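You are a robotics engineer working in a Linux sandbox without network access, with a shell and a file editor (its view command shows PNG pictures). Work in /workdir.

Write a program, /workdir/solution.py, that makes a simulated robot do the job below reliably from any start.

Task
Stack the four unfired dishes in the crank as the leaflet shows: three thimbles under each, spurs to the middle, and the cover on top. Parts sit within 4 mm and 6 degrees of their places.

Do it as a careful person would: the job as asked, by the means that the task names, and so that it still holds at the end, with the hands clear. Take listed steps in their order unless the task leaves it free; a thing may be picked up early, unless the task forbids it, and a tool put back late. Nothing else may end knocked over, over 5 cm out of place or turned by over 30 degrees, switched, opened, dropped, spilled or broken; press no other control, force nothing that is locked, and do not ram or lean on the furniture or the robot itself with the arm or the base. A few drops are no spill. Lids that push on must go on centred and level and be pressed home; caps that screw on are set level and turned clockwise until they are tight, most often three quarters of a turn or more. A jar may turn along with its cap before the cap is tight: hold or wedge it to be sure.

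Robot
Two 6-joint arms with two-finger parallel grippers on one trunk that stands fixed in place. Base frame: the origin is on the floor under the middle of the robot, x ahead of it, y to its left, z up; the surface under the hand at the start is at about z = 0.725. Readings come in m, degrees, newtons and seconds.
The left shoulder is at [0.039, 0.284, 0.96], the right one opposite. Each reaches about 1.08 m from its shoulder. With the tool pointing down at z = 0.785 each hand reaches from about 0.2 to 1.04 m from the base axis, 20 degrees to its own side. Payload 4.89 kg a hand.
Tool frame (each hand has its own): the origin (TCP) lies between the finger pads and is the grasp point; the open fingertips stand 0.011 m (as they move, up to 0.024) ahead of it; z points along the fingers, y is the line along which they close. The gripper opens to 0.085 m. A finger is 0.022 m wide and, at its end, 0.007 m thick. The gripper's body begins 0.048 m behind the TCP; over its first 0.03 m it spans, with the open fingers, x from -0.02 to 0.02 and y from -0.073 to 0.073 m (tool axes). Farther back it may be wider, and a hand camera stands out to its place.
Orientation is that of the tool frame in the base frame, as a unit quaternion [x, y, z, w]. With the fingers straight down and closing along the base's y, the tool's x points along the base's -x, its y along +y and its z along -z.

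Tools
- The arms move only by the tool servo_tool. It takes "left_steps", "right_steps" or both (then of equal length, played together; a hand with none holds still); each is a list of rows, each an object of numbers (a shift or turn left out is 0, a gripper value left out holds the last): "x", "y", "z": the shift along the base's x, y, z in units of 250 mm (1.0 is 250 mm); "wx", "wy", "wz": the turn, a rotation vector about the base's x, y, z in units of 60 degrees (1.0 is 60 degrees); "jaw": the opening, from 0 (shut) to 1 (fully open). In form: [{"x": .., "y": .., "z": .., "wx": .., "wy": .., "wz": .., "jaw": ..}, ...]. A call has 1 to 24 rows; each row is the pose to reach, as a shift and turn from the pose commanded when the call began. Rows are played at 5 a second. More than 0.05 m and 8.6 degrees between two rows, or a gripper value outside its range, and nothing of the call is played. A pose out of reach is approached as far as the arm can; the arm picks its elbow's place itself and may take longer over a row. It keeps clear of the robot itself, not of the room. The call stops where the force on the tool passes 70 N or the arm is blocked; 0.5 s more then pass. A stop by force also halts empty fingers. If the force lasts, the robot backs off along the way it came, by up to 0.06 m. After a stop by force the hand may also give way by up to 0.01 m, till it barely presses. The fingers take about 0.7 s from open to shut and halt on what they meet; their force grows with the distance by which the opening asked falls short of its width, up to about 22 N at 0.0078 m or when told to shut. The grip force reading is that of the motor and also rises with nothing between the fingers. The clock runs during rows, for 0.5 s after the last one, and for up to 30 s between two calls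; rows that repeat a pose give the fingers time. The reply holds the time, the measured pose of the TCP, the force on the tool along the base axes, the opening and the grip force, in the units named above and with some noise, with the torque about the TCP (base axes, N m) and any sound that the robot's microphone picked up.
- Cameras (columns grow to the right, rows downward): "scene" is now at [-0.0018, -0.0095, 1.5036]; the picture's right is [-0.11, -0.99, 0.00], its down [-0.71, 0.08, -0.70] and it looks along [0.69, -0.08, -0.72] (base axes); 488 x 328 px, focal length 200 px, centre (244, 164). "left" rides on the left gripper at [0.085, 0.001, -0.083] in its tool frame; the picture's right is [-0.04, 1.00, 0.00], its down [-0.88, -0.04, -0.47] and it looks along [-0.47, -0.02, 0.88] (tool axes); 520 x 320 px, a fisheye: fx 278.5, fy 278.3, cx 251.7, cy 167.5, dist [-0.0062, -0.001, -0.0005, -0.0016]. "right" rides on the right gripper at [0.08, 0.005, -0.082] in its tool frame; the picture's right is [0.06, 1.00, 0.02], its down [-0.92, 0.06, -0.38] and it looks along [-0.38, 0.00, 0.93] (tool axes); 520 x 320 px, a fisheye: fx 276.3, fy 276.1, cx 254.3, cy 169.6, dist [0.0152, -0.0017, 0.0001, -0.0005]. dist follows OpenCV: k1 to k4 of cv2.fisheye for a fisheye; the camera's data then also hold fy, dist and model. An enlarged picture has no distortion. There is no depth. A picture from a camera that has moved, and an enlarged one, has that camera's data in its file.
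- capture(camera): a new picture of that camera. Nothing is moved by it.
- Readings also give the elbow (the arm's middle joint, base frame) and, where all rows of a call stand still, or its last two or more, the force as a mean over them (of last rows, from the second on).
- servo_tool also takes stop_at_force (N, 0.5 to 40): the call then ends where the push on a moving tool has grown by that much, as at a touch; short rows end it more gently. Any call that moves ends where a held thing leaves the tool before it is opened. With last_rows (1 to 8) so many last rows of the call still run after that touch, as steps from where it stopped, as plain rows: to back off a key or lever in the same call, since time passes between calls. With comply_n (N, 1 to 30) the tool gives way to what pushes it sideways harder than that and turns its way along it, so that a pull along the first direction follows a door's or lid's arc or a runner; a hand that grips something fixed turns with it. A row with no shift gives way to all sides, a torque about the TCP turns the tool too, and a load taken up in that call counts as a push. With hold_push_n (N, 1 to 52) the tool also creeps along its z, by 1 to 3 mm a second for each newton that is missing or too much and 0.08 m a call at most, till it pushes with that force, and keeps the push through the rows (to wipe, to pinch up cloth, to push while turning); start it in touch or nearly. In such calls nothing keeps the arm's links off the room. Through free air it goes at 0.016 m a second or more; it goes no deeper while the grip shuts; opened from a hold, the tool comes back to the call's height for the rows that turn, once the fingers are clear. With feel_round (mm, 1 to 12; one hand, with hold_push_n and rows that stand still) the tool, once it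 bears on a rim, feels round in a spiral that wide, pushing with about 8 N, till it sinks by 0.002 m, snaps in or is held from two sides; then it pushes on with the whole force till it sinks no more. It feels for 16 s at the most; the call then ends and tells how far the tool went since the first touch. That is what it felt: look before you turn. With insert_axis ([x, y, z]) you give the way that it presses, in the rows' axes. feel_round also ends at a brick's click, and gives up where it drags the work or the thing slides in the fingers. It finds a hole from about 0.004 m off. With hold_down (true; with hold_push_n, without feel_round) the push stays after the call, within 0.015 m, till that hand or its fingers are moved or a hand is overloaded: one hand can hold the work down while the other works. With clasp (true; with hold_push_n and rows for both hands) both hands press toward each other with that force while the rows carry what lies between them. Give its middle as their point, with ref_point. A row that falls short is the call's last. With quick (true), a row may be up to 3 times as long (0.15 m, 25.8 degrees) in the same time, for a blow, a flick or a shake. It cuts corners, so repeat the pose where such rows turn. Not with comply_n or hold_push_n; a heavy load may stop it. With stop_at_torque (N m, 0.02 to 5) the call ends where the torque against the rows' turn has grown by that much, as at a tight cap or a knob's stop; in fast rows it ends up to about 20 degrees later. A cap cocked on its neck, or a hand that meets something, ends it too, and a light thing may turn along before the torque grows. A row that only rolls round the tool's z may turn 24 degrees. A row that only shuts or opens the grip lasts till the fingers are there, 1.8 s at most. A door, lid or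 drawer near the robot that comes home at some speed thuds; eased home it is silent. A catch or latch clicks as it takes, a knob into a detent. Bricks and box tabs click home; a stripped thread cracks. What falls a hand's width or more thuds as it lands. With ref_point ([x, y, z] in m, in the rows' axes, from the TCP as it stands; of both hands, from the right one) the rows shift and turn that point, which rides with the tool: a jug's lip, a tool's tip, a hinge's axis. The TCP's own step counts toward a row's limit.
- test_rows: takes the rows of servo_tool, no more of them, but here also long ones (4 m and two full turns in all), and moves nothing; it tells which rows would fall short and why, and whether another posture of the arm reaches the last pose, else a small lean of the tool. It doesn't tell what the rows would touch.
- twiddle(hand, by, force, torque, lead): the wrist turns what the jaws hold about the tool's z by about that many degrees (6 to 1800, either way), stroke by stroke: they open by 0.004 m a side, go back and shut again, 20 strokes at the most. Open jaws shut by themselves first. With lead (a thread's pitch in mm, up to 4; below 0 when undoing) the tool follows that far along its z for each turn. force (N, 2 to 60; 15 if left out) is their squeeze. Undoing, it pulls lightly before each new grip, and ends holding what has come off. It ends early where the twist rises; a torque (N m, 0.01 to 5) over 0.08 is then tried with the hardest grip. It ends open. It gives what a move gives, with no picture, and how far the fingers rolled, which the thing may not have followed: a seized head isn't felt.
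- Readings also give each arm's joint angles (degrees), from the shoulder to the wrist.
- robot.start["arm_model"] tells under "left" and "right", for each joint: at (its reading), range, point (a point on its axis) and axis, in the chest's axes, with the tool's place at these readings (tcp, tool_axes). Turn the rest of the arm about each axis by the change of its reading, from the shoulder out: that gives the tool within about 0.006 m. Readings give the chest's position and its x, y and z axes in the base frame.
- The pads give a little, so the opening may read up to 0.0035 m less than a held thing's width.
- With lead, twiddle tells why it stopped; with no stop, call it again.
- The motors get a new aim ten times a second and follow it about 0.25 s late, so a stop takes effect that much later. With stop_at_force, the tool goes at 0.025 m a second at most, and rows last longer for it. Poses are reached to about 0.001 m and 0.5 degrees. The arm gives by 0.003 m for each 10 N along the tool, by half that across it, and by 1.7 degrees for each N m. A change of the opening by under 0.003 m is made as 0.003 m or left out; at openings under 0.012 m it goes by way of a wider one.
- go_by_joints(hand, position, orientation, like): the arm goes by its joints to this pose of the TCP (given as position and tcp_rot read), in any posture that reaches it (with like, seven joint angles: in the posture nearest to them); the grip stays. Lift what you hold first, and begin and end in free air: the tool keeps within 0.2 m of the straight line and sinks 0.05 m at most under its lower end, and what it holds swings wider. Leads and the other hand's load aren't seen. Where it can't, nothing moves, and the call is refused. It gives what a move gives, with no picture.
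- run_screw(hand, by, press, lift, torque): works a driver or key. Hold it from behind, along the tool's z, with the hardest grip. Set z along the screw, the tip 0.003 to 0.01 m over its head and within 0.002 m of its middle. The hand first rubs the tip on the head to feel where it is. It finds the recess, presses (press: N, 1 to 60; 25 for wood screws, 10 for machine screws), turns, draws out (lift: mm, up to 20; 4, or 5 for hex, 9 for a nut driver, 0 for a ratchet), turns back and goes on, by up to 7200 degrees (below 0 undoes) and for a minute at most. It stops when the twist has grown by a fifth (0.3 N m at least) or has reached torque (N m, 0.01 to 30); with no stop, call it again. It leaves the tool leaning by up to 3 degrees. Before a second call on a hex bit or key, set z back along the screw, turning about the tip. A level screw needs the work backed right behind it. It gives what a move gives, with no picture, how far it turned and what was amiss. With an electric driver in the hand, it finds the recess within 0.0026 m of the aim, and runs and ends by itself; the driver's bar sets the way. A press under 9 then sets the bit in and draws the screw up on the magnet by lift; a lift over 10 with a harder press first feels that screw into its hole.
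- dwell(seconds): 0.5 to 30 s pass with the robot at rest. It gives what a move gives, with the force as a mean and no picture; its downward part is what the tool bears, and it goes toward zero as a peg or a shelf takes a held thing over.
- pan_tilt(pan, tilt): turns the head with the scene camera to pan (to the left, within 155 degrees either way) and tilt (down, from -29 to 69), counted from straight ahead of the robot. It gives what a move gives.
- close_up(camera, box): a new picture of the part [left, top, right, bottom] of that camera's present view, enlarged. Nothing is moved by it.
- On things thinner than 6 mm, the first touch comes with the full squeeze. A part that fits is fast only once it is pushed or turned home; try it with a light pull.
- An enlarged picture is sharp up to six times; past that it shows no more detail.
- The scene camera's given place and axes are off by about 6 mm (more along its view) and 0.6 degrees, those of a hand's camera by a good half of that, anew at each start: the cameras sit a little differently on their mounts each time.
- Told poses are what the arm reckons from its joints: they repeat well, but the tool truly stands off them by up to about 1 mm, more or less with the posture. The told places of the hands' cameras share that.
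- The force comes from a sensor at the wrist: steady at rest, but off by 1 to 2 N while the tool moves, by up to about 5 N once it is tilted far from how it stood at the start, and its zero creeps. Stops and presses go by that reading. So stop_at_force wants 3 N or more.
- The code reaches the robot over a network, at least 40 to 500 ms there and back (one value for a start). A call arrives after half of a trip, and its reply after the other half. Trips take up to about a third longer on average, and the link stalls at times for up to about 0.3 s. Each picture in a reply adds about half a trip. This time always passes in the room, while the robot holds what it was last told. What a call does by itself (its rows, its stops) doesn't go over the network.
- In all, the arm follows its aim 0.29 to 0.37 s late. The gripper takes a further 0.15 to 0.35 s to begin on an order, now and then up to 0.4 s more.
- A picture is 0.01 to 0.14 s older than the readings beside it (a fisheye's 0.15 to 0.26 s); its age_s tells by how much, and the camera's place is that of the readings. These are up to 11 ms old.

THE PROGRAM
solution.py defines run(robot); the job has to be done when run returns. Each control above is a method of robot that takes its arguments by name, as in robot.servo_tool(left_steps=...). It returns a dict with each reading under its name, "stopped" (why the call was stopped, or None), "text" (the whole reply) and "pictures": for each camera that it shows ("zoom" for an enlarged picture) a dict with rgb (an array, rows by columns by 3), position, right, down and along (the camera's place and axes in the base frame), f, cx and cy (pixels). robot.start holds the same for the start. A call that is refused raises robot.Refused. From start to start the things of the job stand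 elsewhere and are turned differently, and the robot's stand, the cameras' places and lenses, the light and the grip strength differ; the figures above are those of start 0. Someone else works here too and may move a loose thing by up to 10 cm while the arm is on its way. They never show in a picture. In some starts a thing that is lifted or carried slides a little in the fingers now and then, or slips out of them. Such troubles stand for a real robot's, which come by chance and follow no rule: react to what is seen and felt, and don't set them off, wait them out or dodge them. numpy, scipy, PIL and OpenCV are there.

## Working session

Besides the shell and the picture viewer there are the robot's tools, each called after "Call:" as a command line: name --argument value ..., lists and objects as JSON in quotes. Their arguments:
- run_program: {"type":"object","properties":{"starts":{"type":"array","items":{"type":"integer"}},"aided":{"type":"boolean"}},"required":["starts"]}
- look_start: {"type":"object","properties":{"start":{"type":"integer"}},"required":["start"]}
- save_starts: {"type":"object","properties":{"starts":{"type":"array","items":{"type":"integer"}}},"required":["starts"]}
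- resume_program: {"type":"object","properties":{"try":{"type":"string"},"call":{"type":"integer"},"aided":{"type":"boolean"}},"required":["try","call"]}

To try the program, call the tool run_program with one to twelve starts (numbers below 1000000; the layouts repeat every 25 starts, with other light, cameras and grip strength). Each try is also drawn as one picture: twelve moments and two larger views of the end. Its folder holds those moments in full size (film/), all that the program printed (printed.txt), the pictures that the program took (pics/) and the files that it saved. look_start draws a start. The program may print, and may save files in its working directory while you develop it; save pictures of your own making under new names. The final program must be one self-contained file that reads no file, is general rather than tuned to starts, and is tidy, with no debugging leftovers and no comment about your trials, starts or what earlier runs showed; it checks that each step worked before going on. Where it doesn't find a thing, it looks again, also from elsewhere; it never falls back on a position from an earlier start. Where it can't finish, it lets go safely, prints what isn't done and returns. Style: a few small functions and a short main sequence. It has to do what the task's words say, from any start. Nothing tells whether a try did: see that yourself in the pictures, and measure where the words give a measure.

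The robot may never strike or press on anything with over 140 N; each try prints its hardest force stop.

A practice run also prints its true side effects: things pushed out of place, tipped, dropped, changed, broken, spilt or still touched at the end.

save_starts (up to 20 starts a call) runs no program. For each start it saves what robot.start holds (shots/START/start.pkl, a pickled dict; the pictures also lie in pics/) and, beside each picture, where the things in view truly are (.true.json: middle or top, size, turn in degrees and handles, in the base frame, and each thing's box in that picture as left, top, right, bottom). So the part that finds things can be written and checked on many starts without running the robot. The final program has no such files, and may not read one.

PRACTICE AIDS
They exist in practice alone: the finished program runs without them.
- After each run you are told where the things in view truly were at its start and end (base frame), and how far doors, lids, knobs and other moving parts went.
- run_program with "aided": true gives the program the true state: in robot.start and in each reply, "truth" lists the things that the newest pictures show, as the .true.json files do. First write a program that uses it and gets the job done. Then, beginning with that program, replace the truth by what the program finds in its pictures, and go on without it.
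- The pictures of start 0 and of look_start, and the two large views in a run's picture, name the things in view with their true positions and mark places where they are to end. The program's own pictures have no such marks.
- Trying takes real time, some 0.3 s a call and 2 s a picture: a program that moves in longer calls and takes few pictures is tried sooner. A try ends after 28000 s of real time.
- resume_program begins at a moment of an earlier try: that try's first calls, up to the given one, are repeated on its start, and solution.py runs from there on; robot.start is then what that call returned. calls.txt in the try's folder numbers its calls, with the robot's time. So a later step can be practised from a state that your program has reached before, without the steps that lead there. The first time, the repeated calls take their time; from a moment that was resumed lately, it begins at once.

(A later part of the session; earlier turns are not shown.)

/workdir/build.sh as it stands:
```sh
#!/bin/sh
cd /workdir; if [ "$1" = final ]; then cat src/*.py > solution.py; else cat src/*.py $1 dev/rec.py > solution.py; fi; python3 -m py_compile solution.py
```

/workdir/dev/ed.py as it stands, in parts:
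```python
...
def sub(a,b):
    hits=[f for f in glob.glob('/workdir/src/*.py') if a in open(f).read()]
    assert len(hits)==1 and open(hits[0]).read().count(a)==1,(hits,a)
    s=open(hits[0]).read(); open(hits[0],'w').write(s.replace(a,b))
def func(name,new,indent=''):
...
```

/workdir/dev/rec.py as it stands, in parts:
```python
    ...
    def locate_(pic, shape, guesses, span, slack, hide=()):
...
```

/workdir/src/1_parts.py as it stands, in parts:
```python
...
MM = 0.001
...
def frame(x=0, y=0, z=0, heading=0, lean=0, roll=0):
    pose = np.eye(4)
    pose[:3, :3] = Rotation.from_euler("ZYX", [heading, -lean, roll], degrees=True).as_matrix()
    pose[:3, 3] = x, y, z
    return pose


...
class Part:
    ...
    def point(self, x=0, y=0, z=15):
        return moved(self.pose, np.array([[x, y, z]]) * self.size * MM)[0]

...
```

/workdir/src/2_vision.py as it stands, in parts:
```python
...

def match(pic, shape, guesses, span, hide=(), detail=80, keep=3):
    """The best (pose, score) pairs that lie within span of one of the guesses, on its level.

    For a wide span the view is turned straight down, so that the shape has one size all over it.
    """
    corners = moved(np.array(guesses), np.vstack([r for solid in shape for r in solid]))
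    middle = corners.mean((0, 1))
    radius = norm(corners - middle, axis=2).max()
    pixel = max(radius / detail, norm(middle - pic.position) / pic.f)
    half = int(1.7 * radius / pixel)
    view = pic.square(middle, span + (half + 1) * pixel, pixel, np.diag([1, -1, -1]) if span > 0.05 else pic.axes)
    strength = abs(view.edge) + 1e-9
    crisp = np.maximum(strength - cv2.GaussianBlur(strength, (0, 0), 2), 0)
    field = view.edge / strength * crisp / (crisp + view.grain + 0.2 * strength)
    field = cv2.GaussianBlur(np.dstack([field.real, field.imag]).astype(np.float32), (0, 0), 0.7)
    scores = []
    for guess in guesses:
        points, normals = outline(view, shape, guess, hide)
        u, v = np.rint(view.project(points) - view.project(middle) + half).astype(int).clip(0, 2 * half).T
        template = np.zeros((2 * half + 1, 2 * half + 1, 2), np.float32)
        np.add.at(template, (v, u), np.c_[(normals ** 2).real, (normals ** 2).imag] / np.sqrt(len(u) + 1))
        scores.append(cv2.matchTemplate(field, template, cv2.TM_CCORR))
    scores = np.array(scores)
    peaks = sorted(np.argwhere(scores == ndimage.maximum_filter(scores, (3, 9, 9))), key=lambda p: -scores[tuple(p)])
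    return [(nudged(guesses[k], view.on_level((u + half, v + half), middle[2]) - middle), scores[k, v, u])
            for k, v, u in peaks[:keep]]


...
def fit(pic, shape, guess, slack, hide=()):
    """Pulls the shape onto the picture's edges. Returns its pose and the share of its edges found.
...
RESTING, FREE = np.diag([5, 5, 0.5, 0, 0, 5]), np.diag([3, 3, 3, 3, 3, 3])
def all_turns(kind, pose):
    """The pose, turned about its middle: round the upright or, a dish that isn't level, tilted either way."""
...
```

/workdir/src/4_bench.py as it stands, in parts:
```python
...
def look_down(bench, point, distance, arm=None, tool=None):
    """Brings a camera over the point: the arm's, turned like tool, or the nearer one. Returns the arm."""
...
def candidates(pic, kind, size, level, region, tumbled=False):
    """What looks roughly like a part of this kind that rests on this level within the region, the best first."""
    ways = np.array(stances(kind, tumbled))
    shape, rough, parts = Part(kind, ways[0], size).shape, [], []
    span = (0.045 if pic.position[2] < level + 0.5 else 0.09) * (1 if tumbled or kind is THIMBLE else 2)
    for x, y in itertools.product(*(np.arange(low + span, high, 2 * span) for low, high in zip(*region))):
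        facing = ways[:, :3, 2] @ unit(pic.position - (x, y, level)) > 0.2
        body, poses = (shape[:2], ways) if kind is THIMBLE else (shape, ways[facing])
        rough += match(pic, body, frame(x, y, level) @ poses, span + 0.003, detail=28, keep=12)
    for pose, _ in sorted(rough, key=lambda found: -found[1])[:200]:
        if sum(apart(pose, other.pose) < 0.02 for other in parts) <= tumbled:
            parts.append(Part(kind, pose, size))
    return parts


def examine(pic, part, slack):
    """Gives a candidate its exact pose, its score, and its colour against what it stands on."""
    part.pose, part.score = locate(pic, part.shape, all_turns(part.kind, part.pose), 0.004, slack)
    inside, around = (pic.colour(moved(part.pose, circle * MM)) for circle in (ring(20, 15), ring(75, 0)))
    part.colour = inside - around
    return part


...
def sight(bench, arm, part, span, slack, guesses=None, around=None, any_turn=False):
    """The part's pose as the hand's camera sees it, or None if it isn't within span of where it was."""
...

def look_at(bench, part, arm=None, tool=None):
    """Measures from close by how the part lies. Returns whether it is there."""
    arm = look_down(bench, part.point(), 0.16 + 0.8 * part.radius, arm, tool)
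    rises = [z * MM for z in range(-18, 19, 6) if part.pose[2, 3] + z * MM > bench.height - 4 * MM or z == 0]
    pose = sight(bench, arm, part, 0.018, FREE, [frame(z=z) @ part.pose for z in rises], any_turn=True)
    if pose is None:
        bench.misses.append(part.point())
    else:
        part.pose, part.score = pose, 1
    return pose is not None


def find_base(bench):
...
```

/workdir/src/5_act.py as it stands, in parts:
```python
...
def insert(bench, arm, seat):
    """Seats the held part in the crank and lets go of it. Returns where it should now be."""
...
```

```bash
cd /workdir && cat src/5_act.py
```

```text
# ---------------------------------------------------------------- choosing grips

MARGINS = 2.5 * MM, -MM, -5 * MM     # room asked for round the fingers; with none, they feel their way


def grip_opening(part):
    return (part.kind.width * part.size + (7 if part.fallen else 12)) * MM


def grip_costs(bench, arm, part, poses, grips, margin=MARGINS[0]):
    """How awkward each grip (columns) is with the part at each pose (rows); inf where it won't do."""
    tools = (np.array(poses)[:, None] @ grips).reshape(-1, 4, 4)
    reach, turn = np.minimum(arm.posture(tools)[:2], arm.posture(frame(z=0.05) @ tools)[:2])
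    usable = (reach > 0.01) & (reach < 0.6) & (turn > 7) & (lean_of(tools) > -38)
    usable &= arm.sign * arm.bearing(tools[:, :3, 3]) > -42
    gap = np.full(len(tools), -1.0)
    gap[usable] = bench.clearance(arm, tools[usable], grip_opening(part), part)
    slant = abs(lean_of(tools) - 25) / 15 + 10 * abs(tools[:, 2, 1])
    again = sum(norm((tools - tool) * [1, 1, 1, 20], axis=(1, 2)) < 0.5 for tool in bench.tried)
    cost = np.interp(gap / MM, [-5, 2.5, 5, 10, 20], [30, 8, 4, 2, 1]) + 0.05 / reach.clip(MM, 0.06) + slant + again ** 3
    return np.where(gap > margin, cost, np.inf).reshape(len(poses), -1) + 300 * (grips @ PADS)[:, 2, 3]


def alike(kind, pose):
    return [pose @ frame(heading=turn) for turn in range(0, 360, kind.period)]


def free_spots(bench, part):
    """Poses on the bench, among the parts but clear of them, where this one can be set down."""
    others = np.vstack([p.bulk() for p in [bench.base, *bench.loose] if p is not part])
    spots = np.array(list(itertools.product(np.arange(0.5, 0.9, 0.02), np.arange(-0.5, 0.5, 0.02))))
    spots = spots[(spots @ bench.area[:, :2].T + bench.area[:, 2]).max(1) < 0.03 - part.radius / 2]
    room = (norm(spots[:, None] - others[:, :2], axis=2) - others[:, 3]).min(1) - part.radius
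    stretch = np.max([norm(spots - arm.root[:2], axis=1) for arm in bench.arms], 0)
    chosen = []
    for k in np.argsort(stretch - 5 * room.clip(0, 0.04)):
        if room[k] > 0.012 and len(chosen) < 6 and all(norm(spots[k] - spot) > 0.09 for spot in chosen):
            chosen.append(spots[k])
    ways = [frame(heading=turn) for turn in range(0, 360, 30)] + (stances(THIMBLE, True)[::3] if part.fallen else [])
    return [frame(*spot, bench.height) @ way for spot in chosen for way in ways]


@dataclass
class Carry:
    cost: float
    part: Part
    arm: Arm
    grip: np.ndarray
    goal: np.ndarray
    final: bool


def best_carry(bench, part, margin, goals, later=0, final=False):
    """The least awkward way to bring the part to one of the goals, each with its later cost."""
    carries, grips = [], part.grips()
    for arm in bench.arms:
        cost = grip_costs(bench, arm, part, [part.pose], grips, margin)
        if cost.min() < np.inf:
            swing = abs(arm.twist(np.array(goals)[:, None] @ grips) - arm.twist(part.pose @ grips))
            cost = cost + grip_costs(bench, arm, part, goals, grips) + swing / 150 + np.reshape(later, (-1, 1))
        goal, grip = np.unravel_index(cost.argmin(), cost.shape)
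        carries.append(Carry(cost.min(), part, arm, grips[grip], goals[goal], final))
    return min(carries, key=lambda carry: carry.cost)


def plan(bench, parts, seat, margin):
    """The next carry: one of the parts to the seat, or else to a spot where it can be gripped anew."""
    seats = alike(parts[0].kind, seat)
    carries = [best_carry(bench, part, margin, seats, final=True) for part in parts if not part.fallen]
    for part in parts:
        spots = free_spots(bench, part) if all(carry.cost == np.inf for carry in carries) else []
        if spots and part.fallen:
            carries.append(best_carry(bench, part, margin, spots, [100 * (1 - spot[2, 2]) for spot in spots]))
        elif spots:
            costs = np.hstack([grip_costs(bench, arm, part, spots + seats, part.grips()) for arm in bench.arms])
            onward = (costs[:len(spots)] + costs[len(spots):].min(0)).min(1)
            carries.append(best_carry(bench, part, margin, spots, onward.clip(0, 100)))
    return min((carry for carry in carries if carry.cost < np.inf), key=lambda carry: carry.cost, default=None)


def choose(bench, parts, seat):
    """Plans for what can least wait: parts in the crank, tumbled ones, those that the stack will hide."""
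    others = [q for q in bench.loose if q not in parts]
    tumbled = [p for p in parts if p.fallen or any(apart(p.pose, q.pose) < 0.05 for q in others)]
    behind = [p for p in parts if p.pose[0, 3] > bench.base.pose[0, 3] - 0.03]
    astray = bench.in_crank(parts)
    for margin, group in itertools.product(MARGINS, [astray] if astray else [tumbled, behind, parts]):
        carry = group and plan(bench, group, seat, margin)
        if carry:
            return carry
    raise Mishap("the next part is not to be seen, or no hand can get at it")


# ---------------------------------------------------------------- handling

def gripping(arm, part):
    return abs(arm.opening / MM - part.kind.width * part.size) < 3.5


def pick(bench, carry):
    arm, part = carry.arm, carry.part
    park(bench, but=arm)
    travel(bench, arm, frame(z=0.04) @ part.pose @ carry.grip, grip_opening(part))
    pose = sight(bench, arm, part, 0.004, FREE)
    if pose is None:
        raise Mishap(f"the {part.kind.name} is not where it was")
    part.pose, tool = pose, pose @ carry.grip
    if arm.descend(tool, [0], stop_at_force=5) and norm(difference(tool, arm.pose)[0]) > 2 * MM:
        raise Mishap(f"something is in the way of the fingers at the {part.kind.name}")
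    arm.jaws(0)
    arm.held, arm.hold, arm.origin = part, inv(arm.pose) @ pose, pose
    if not gripping(arm, part):
        raise Mishap(f"the fingers did not close on the {part.kind.name}")
    arm.move(frame(z=0.05) @ tool, pace=0.012)


def check_hold(bench, arm):
    """Measures how the part lies in the fingers. Returns whether that has changed."""
    part = arm.held
    pads = arm.pose @ PADS
    slid = [frame(z=-drop * MM) @ pads @ frame(lean=swing) @ inv(pads) @ part.pose
            for drop in range(0, 16, 3) for swing in range(-16, 17, 2)]
    slack = np.diag([3, 1, 3, 1, 5, 1]) @ np.kron(np.eye(2), pads[:3, :3].T)
    pose = sight(bench, arm, part, 0.008, slack, slid) if gripping(arm, part) else None
    if pose is None:
        raise Mishap(f"the {part.kind.name} has slipped")
    shift, turn = difference(pose, part.pose)
    part.pose, arm.hold = pose, inv(arm.pose) @ pose
    return norm(shift) > MM or norm(turn) > 1.5


def lower(arm, goal, spare=0.5 * MM):
    """Lowers the held part gently to goal. Returns how far above it the part was stopped."""
    tool = goal @ inv(arm.hold)
    arm.descend(tool, [-spare], 1.5 * MM, stop_at_force=5)
    return arm.pose[2, 3] - tool[2, 3]


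def let_go(arm):
    part = arm.held
    arm.jaws(grip_opening(part))
    arm.held = None
    arm.move(*arm.drawn_in([frame(z=0.05) @ arm.pose]), pace=0.012)


def set_down(bench, arm, goal):
    travel(bench, arm, frame(z=0.02) @ goal @ inv(arm.hold))
    if lean_of(arm.pose) > 0:   # otherwise the camera looks along the bench and can't judge the hold
        check_hold(bench, arm)
    arm.move(frame(z=0.006) @ goal @ inv(arm.hold))
    lower(arm, goal, 2 * MM)
    let_go(arm)


def bearers(bench, kind, seat):
    """The parts that are to carry the one at this seat."""
    thimbles = [part for part in bench.stacked if part.kind is THIMBLE]
    if kind is not THIMBLE:
        return thimbles[-3:]
    return [bench.base, *(part for part in thimbles if apart(part.pose, seat) < 0.02)][-1:]


def take_aim(bench, arm, seat):
    """The seat, corrected by where the camera now sees the pegs. None if it sees none."""
    pegs, errors = [], []
    for part in bearers(bench, arm.held.kind, seat):
        spot = seat[:3, 3] if part is bench.base else part.point(z=TIER)
        around = spot, 0.05 if part is bench.base else 0.03
        pose = sight(bench, arm, part, 0.005, np.diag([3, 3, 0.3, 0, 0, 0.3]), around=around)
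        pegs.append(spot)
        if pose is not None:
            errors.append(moved(pose @ inv(part.pose), [spot])[0] - spot)
    errors = [error for error in errors if norm(error) < min(map(norm, errors)) + 2 * MM]   # no outliers
    return nudged(seat, (np.mean(pegs, 0) + np.mean(errors, 0) - seat[:3, 3]) * [1, 1, 0]) if errors else None


def insert(bench, arm, seat):
    """Seats the held part in the crank and lets go of it. Returns where it should now be."""
    part = arm.held
    pegs = part.kind.sink * part.size * MM
    back, over = -unit((seat @ inv(arm.hold))[:2, 0]), frame(z=pegs + 0.016)
    for aside in (0.045, 0.055, 0.07, 0.09):
        beside = frame(*aside * back) @ over @ seat @ inv(arm.hold)
        travel(bench, arm, raised_clear(bench, arm, beside, arm.opening))
        if check_hold(bench, arm) and grip_costs(bench, arm, part, [seat], [inv(arm.hold)]).min() == np.inf:
            raise Mishap(f"the {part.kind.name} has slid too far in the fingers")
        goal = take_aim(bench, arm, seat)
        if goal is not None:
            arm.move(over @ goal @ inv(arm.hold), pace=0.012)
            arm.descend(goal @ inv(arm.hold), [pegs + 0.009, pegs + 0.003], 0.003)
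            if not check_hold(bench, arm) and lower(arm, goal) < 4 * MM:
                let_go(arm)
                return goal
            arm.move(over @ goal @ inv(arm.hold), pace=0.005)
    raise Mishap(f"the {part.kind.name} does not go home")


def inspect(bench, arm, part, seat):
    """Looks at the top tier with the hand clear, and counts the part as stacked if it sits right."""
    middle = np.r_[bench.base.pose[:2, 3], part.point()[2]]
    look_down(bench, middle, 0.22, arm, arm.pose)
    pose = sight(bench, arm, part, 0.008, FREE, any_turn=True)
    if pose is None:
        raise Mishap(f"the {part.kind.name} is not in its seat")
    part.pose = pose
    shift, turn = difference(pose, seat)
    if norm(shift[:2]) > 3 * MM or shift[2] > 5.5 * MM or norm(turn[:2 if part.kind is DISH else 3]) > 4:
        return False
    bench.loose.remove(part)
    bench.stacked.append(part)
    if part.kind is not COVER and len(bench.stacked) % 4 in (0, 3):
        for thimble in bearers(bench, DISH, seat):
            pose = sight(bench, arm, thimble, 0.005, RESTING)
            thimble.pose = thimble.pose if pose is None else pose
    return True


def try_load(bench, parts, seat):
    """One carry toward filling the seat with one of the parts. Returns whether it is filled."""
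    carry = choose(bench, parts, seat)
    if not look_at(bench, carry.part, carry.arm, carry.part.pose @ carry.grip):
        bench.loose.remove(carry.part)
        raise Mishap(f"the {carry.part.kind.name} is not where it was")
    exact = choose(bench, [carry.part], seat)
    bench.tried += [exact.part.pose @ exact.grip, exact.goal @ exact.grip]
    pick(bench, exact)
    if not exact.final:
        set_down(bench, exact.arm, exact.goal)
        return False
    return inspect(bench, exact.arm, exact.part, insert(bench, exact.arm, exact.goal))


def stand_clear(bench):
    """Puts back what a hand still holds, and takes both hands away."""
    for arm in bench.arms:
        if arm.held and arm.opening < 2 * MM:
            bench.loose.remove(arm.held)
            arm.held = None
        if arm.held:
            if apart(arm.held.pose, arm.origin) > 5 * MM:
                travel(bench, arm, frame(z=0.05) @ arm.origin @ inv(arm.hold))
            lower(arm, arm.origin)
            let_go(arm)
        arm.move(raised_clear(bench, arm, arm.pose, arm.opening), pace=0.01)
    park(bench)


def wanted(bench, kind, colours):
    """The loose parts that may go in next. colours are those of the dishes that are yet to be stacked."""
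    parts = [part for part in bench.loose if part.kind is kind]
    if kind is not DISH or not parts:
        return parts
    pairs = linear_sum_assignment(norm(colours[:, None] - [part.colour for part in parts], axis=2) ** 2)
    return [parts[k] for turn, k in zip(*pairs) if turn == 0]


def recover(bench):
    """Takes the hands away and finds out where everything now is."""
    stand_clear(bench)
    if not bench.stacked:
        find_base(bench)
    floor = bench.seat(THIMBLE, len(bench.stacked) // 4)[2, 3]
    search(bench, *bench.base.pose[:2, 3], [floor + z * MM for z in (-15, SPUR_TOP, TIER)])
    survey(bench)


def load(bench, kind, tier, corner=0, colours=None):
    """Fills one seat of the crank."""
    upset, bench.tried = False, []
    for _ in range(16):
        try:
            if upset:
                recover(bench)
            if try_load(bench, wanted(bench, kind, colours), bench.seat(kind, tier, corner)):
                return
            upset = False
        except (Mishap, bench.robot.Refused) as trouble:
            print(f"{trouble}; looking again")
            upset = True
    raise Mishap(f"a {kind.name} could not be stacked")


def finish(bench):
    for _ in range(3):
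        try:
            return stand_clear(bench)
        except (Mishap, bench.robot.Refused) as trouble:
            print(f"the hands are not clear: {trouble}")


def run(robot):
    bench = Bench(robot)
    try:
        colours = look_over(bench)
        for tier in range(DISH.count):
            for corner in range(3):
                load(bench, THIMBLE, tier, corner)
            load(bench, DISH, tier, colours=colours[tier:])
        load(bench, COVER, DISH.count)
    except (Mishap, robot.Refused) as trouble:
        done = [part.kind for part in bench.stacked]
        print(f"Not done, {trouble}. Left to stack:", {k.name: k.count - done.count(k) for k in LOOSE_KINDS})
    finish(bench)
```

```bash
cd /workdir && rm -rf src_bak30 && cp -r src src_bak30 && cat dev/rec.py && cat dev/ed.py && cat dev/sum.sh && cat dev/chk.py && cat dev/inject.py
```

```text
_run = run
def run(robot):
    import pickle, sys, builtins
    np.set_printoptions(precision=1, suppress=True, linewidth=220)
    log, lines, cases, G = [], [], [], globals()
    rng = np.random.default_rng(); st = dict(at=None, n=0)
    def say(*a): lines.append(' '.join(map(str, a)))
    def yaw(p): return round(float(np.degrees(np.arctan2(p[1, 0], p[0, 0]))), 1)
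    def servo(**kw):
        key = 'left_steps' if 'left_steps' in kw else 'right_steps'; rows = kw[key]
        if rows[0].get('jaw') == 0:
            st['at'] = None
            if st['n'] < G.get('INJECT_MAX', 0) and rng.random() < G['INJECT'](st['kind'], st['stacked']): st['at'] = int(rng.integers(*G['INJECT_ROWS']))
        elif rows[0].get('jaw') or 'stop_at_force' in kw: st['at'] = None
        elif st['at'] is not None:
            k = st['at']; st['at'] -= len(rows)
            if st['at'] < 0:
                st['at'] = None; st['n'] += 1
                rows = [dict(r) for r in rows[:k + 4]]; rows[k]['jaw'] = 0.5
                robot.servo_tool(**{key: rows}); r = dict(robot.servo_tool(**{key: [{'jaw': 0}] * 4}))
                r['stopped'] = 'test drop'; r['text'] += '\nTEST DROP'
                return r
        return robot.servo_tool(**kw)
    def strip(r):
        r = dict(r); r['pictures'] = {k: {a: b for a, b in v.items() if a != 'rgb'} for k, v in r.get('pictures', {}).items()}
        return r
    class Rec:
        start, Refused = robot.start, robot.Refused
        def __getattr__(self, name):
            def call(**kw):
                try: r = (servo if name == 'servo_tool' else getattr(robot, name))(**kw)
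                except robot.Refused as e:
                    log.append((name, kw, str(e))); say('!! REFUSED', e); raise
                log.append((name, kw, strip(r)))
                if name == 'servo_tool':
                    h = 'left' if 'left_steps' in kw else 'right'
                    extra = [l for l in r['text'].split('\n') if not l.startswith(('time_s', 'left_', 'right_', 'chest', 'head', 'left joints', 'right joints'))]
                    say(f'  #{len(log)} t={r["time_s"]} {h[0]}', np.array(r[h + '_position']) * 1000, 'F', r[h + '_force'], 'w', r[h + '_gripper_width'], ' '.join(extra).replace('the force on the tool changed by as much as was asked', 'TOUCH').replace("; the commanded pose now lies on the row's line, as far along as the tool got", '')[:200])
                return r
            return call
    loc = locate
    def locate_(pic, shape, guesses, span, slack, hide=()):
        p, s = loc(pic, shape, guesses, span, slack, hide); f = sys._getframe(1)
        if f.f_code.co_name == 'sight':
            g, part, arm = f.f_back, f.f_locals['part'], f.f_locals['arm']
            while g.f_code.co_name.startswith('<'): g = g.f_back
            cases.append(dict(call=len(log), who=g.f_code.co_name, kind=part.kind.name, size=part.size, cam=(pic.position, pic.axes, pic.f, (pic.matrix @ pic.axes[2])[:2]), args=(shape, np.array(guesses, np.float32), span, slack, [np.float32(h) for h in hide]), pose=p, score=s, prior=part.pose, tool=arm.pose))
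            d, t = difference(p, part.pose)
            say(f'#{len(log)} {g.f_code.co_name} {part.kind.name} {arm.side[0]} s={s:.2f}', p[:3, 3] * 1000, yaw(p), 'd', d * 1000, t)
        return p, s
    G['locate'] = locate_
    def wrap(name, after):
        fn = G[name]
        def w(*a, **k):
            r = fn(*a, **k); after(r, *a, **k); return r
        G[name] = w
    def state(b):
        P = lambda p: (p.kind.name, p.pose, p.size, p.score, p.colour)
        return dict(h=b.height, size=b.size, se=b.scene_error, base=P(b.base), leaflet=b.leaflet, area=b.area, loose=[P(p) for p in b.loose], stacked=[P(p) for p in b.stacked], eyes=[a.eye_error for a in b.arms])
    states = {}
    def sv(r, b, *a, **k):
        say(f'#{len(log)} survey', r, ' '.join(f'{p.kind.name[0]}{p.score:.2f}' for p in [b.base, *b.loose])); states[len(log)] = state(b)
    wrap('survey', sv)
    wrap('find_base', lambda r, b: say('size %.4f height %.4f' % (b.size, b.height), 'calib', *[(a.calibrated, (a.eye_error * 1000).round(1).tolist()) for a in b.arms]))
    wrap('look_over', lambda r, b: say('order', (r * 100).round().tolist()))
    pk = pick
    def pick_(b, c, *a, **k):
        t = c.part.pose @ c.grip; st['kind'], st['stacked'] = c.part.kind.name, len(b.stacked); states[len(log)] = state(b)
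        say(f'== #{len(log)} n={len(b.stacked)} {c.part.kind.name} {c.arm.side} cost {c.cost:.1f} final {c.final} rel {yaw(c.grip)} lean {lean_of(t):.0f} head {yaw(t)}->{yaw(c.goal @ c.grip)} goal', c.goal[:3, 3] * 1000, yaw(c.goal))
        return pk(b, c, *a, **k)
    G['pick'] = pick_
    wrap('lower', lambda r, a, *x, **k: say(f'  lower {r * 1000:.1f} F', a.reply[a.side + '_force'], 'w', a.opening))
    init = Mishap.__init__
    Mishap.__init__ = lambda s, *a: (say(f'!! #{len(log)} MISHAP', *a), init(s, *a))[1]
    try: _run(Rec())
    except Exception as e:
        import traceback
        print('EXC', repr(e), [f'{f.name}:{f.lineno}' for f in traceback.extract_tb(e.__traceback__)][1:])
    finally:
        pickle.dump((robot.start, log), open('log.pkl', 'wb')); pickle.dump((cases, states), open('cases.pkl', 'wb'))
        open('trace.txt', 'w').write('\n'.join(lines) + '\n')
import glob
def sub(a,b):
    hits=[f for f in glob.glob('/workdir/src/*.py') if a in open(f).read()]
    assert len(hits)==1 and open(hits[0]).read().count(a)==1,(hits,a)
    s=open(hits[0]).read(); open(hits[0],'w').write(s.replace(a,b))
def func(name,new,indent=''):
    import re
    for f in glob.glob('/workdir/src/*.py'):
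        s=open(f).read()
        m=re.search(r'^'+indent+r'def '+name+r'\(.*\n(?:(?:'+indent+r' .*)?\n)*?(?=\n*(?:^'+(' {0,%d}'%len(indent))+r'\S|\Z))',s,re.M)
        if m:
            new=new.strip('\n'); rest=s[m.end():]
            open(f,'w').write(s[:m.start()]+(new+'\n'+rest if new else rest.lstrip('\n'))); return
    raise KeyError(name)
#!/bin/sh
# sum.sh RUN... : summarise
cd /workdir
for r in "$@"; do echo "--- $r"; python3 - $r <<'P'
import sys,re
o='';low={}
for l in open(f'runs/{sys.argv[1]}/trace.txt'):
    w=l.split()
    if l.startswith('=='): o+=f" |{w[1]} {w[2][2:]}{w[3][0]}{w[4][0]}{'' if w[8]=='True' else '*'} {float(w[10]):.0f}/{w[12]}"
    elif l.startswith('  lower'): o+=' '+w[1]
    elif l.startswith(('!!','END','size','calib','Trace')): o+='\n'+l.strip()+'\n' if l[0] in '!ET' else l.strip()+' '
    elif ' survey ' in l: o+=f"{w[0]} survey n={len(w)-4} {' '.join(w[-3:])}\n"
    elif re.match(r'#\d+ \w+ \w+ [lr] s=',l):
        s=float(w[4][2:])
        if s<0.56 and (s>0 or w[1]!='take_aim'): o+=f' [{w[0]} {w[1]} {s}]'
print(o)
P
done
"""chk.py RUN... : leaflet, the dishes as seen after seating, the last picture -> v/d.png"""
import sys,glob,json,os,numpy as np,cv2
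from PIL import Image
rows=[]
for run in sys.argv[1:]:
    calls=[l.split()[-1] for l in open(f'runs/{run}/calls.txt')]
    fs=[f for f in sorted(glob.glob(f'runs/{run}/pics/*.png'),key=lambda f:int(os.path.basename(f).split('_')[0])) if 'zoom' in f]
    idx=[i for i,c in enumerate(calls) if c=='close_up']; assert len(idx)==len(fs),(len(idx),len(fs))
    F=dict(zip(idx,fs)); J=lambda i:json.load(open(F[i][:-3]+'json')); I=lambda i:np.array(Image.open(F[i]).convert('RGB'))
    caps=[i for i,c in enumerate(calls) if c=='capture']; tiles=[i for i in range(caps[1]+1,caps[2]) if i in F]
    def K(j): return np.array([[j['f'],0,j['cx']],[0,j['f'],j['cy']],[0,0,1]])@np.array([j['right'],j['down'],j['along']])
    a=np.mean([np.linalg.solve(K(J(i)),[244,164,1]) for i in tiles],0); a/=np.linalg.norm(a); r=np.cross(a,[0,0,1]); r/=np.linalg.norm(r)
    T=K(dict(f=900,cx=250,cy=125,right=r,down=np.cross(a,r),along=a)); pan=np.zeros((250,500,3),np.uint8)
    for i in tiles: pan=np.maximum(pan,cv2.warpPerspective(I(i),T@np.linalg.inv(K(J(i))),(500,250)))
    g=[i for i in idx if all(i+k in F for k in range(4)) and i-1 not in F and i+4 not in F and J(i)['position'][2]<1.4]
    d=[i for i in g if J(i)['f']<0.8*J(i+1)['f'] and calls[i-5:i].count('close_up')+calls[i-6:i-5].count('close_up')<=1 and any(0<i-k<=16 for k in g if J(k)['f']<J(i)['f']*0.8)]
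    d=(d+[idx[-1]]*4)[:4]+[idx[-1]]
    row=np.hstack([pan]+[np.pad(cv2.resize(I(i),(190,190)),((30,30),(0,0),(0,0))) for i in d]); cv2.putText(row,run,(510,22),0,0.7,(255,255,0),2); rows.append(row)
Image.fromarray(np.vstack(rows)).save('v/d.png')

INJECT = lambda kind, stacked: {'thimble': 0.12, 'dish': 0.3, 'cover': 0.6}[kind]
INJECT_MAX, INJECT_ROWS = 5, (3, 24)
```

```bash
cd /workdir && python3 - <<'E'
import sys; sys.path.insert(0,'dev')
from ed import *
func('locate','''
def locate(pic, shape, guesses, span, slack, hide=(), keep=8):
    """The shape's likeliest pose within span of the guesses, and the share of its edges found."""
    rough = match(pic, shape, guesses, span, hide, keep=keep)
    fits = [fit(pic, shape, pose, slack, hide) for pose, _ in rough]
    return fits[np.argmax([coarse * share ** 2 for (_, coarse), (_, share) in zip(rough, fits)])]
''')
sub("part.pose, part.score = locate(pic, part.shape, all_turns(part.kind, part.pose), 0.004, slack)","part.pose, part.score = locate(pic, part.shape, all_turns(part.kind, part.pose), 0.004, slack, keep=3)")
sub("def match(pic, shape, guesses, span, hide=(), detail=80, keep=3):","def match(pic, shape, guesses, span, keep, hide=(), detail=80):")
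sub("rough = match(pic, shape, guesses, span, hide, keep=keep)","rough = match(pic, shape, guesses, span, keep, hide)")
sub("span + 0.003, detail=28, keep=12)","span + 0.003, keep=12, detail=28)")
func('look_at','''
def look_at(bench, part, arm=None, tool=None):
    """Measures from close by how the part lies. Returns whether it is there."""
    bench.misses.append(part.point())
    arm = look_down(bench, part.point(), 0.16 + 0.8 * part.radius, arm, tool)
    rises = [z * MM for z in range(-18, 19, 6) if part.pose[2, 3] + z * MM > bench.height - 4 * MM or z == 0]
    pose = sight(bench, arm, part, 0.018, FREE, [frame(z=z) @ part.pose for z in rises], any_turn=True)
    if pose is not None:
        bench.misses.pop()
        part.pose, part.score = pose, 1
    return pose is not None
''')
s=open('dev/rec.py').read()
s=s.replace("def locate_(pic, shape, guesses, span, slack, hide=()):\n        p, s = loc(pic, shape, guesses, span, slack, hide)","def locate_(pic, shape, guesses, span, slack, hide=(), keep=8):\n        p, s = loc(pic, shape, guesses, span, slack, hide, keep)")
open('dev/rec.py','w').write(s)
E
grep -n "match(" src/*.py; ./build.sh; grep -n "keep" dev/rec.py
```

```text
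src/2_vision.py:68:def match(pic, shape, guesses, span, keep, hide=(), detail=80):
src/2_vision.py:158:    rough = match(pic, shape, guesses, span, keep, hide)
src/4_bench.py:123:        rough += match(pic, body, frame(x, y, level) @ poses, span + 0.003, keep=12, detail=28)
44:    def locate_(pic, shape, guesses, span, slack, hide=(), keep=8):
45:        p, s = loc(pic, shape, guesses, span, slack, hide, keep); f = sys._getframe(1)
```

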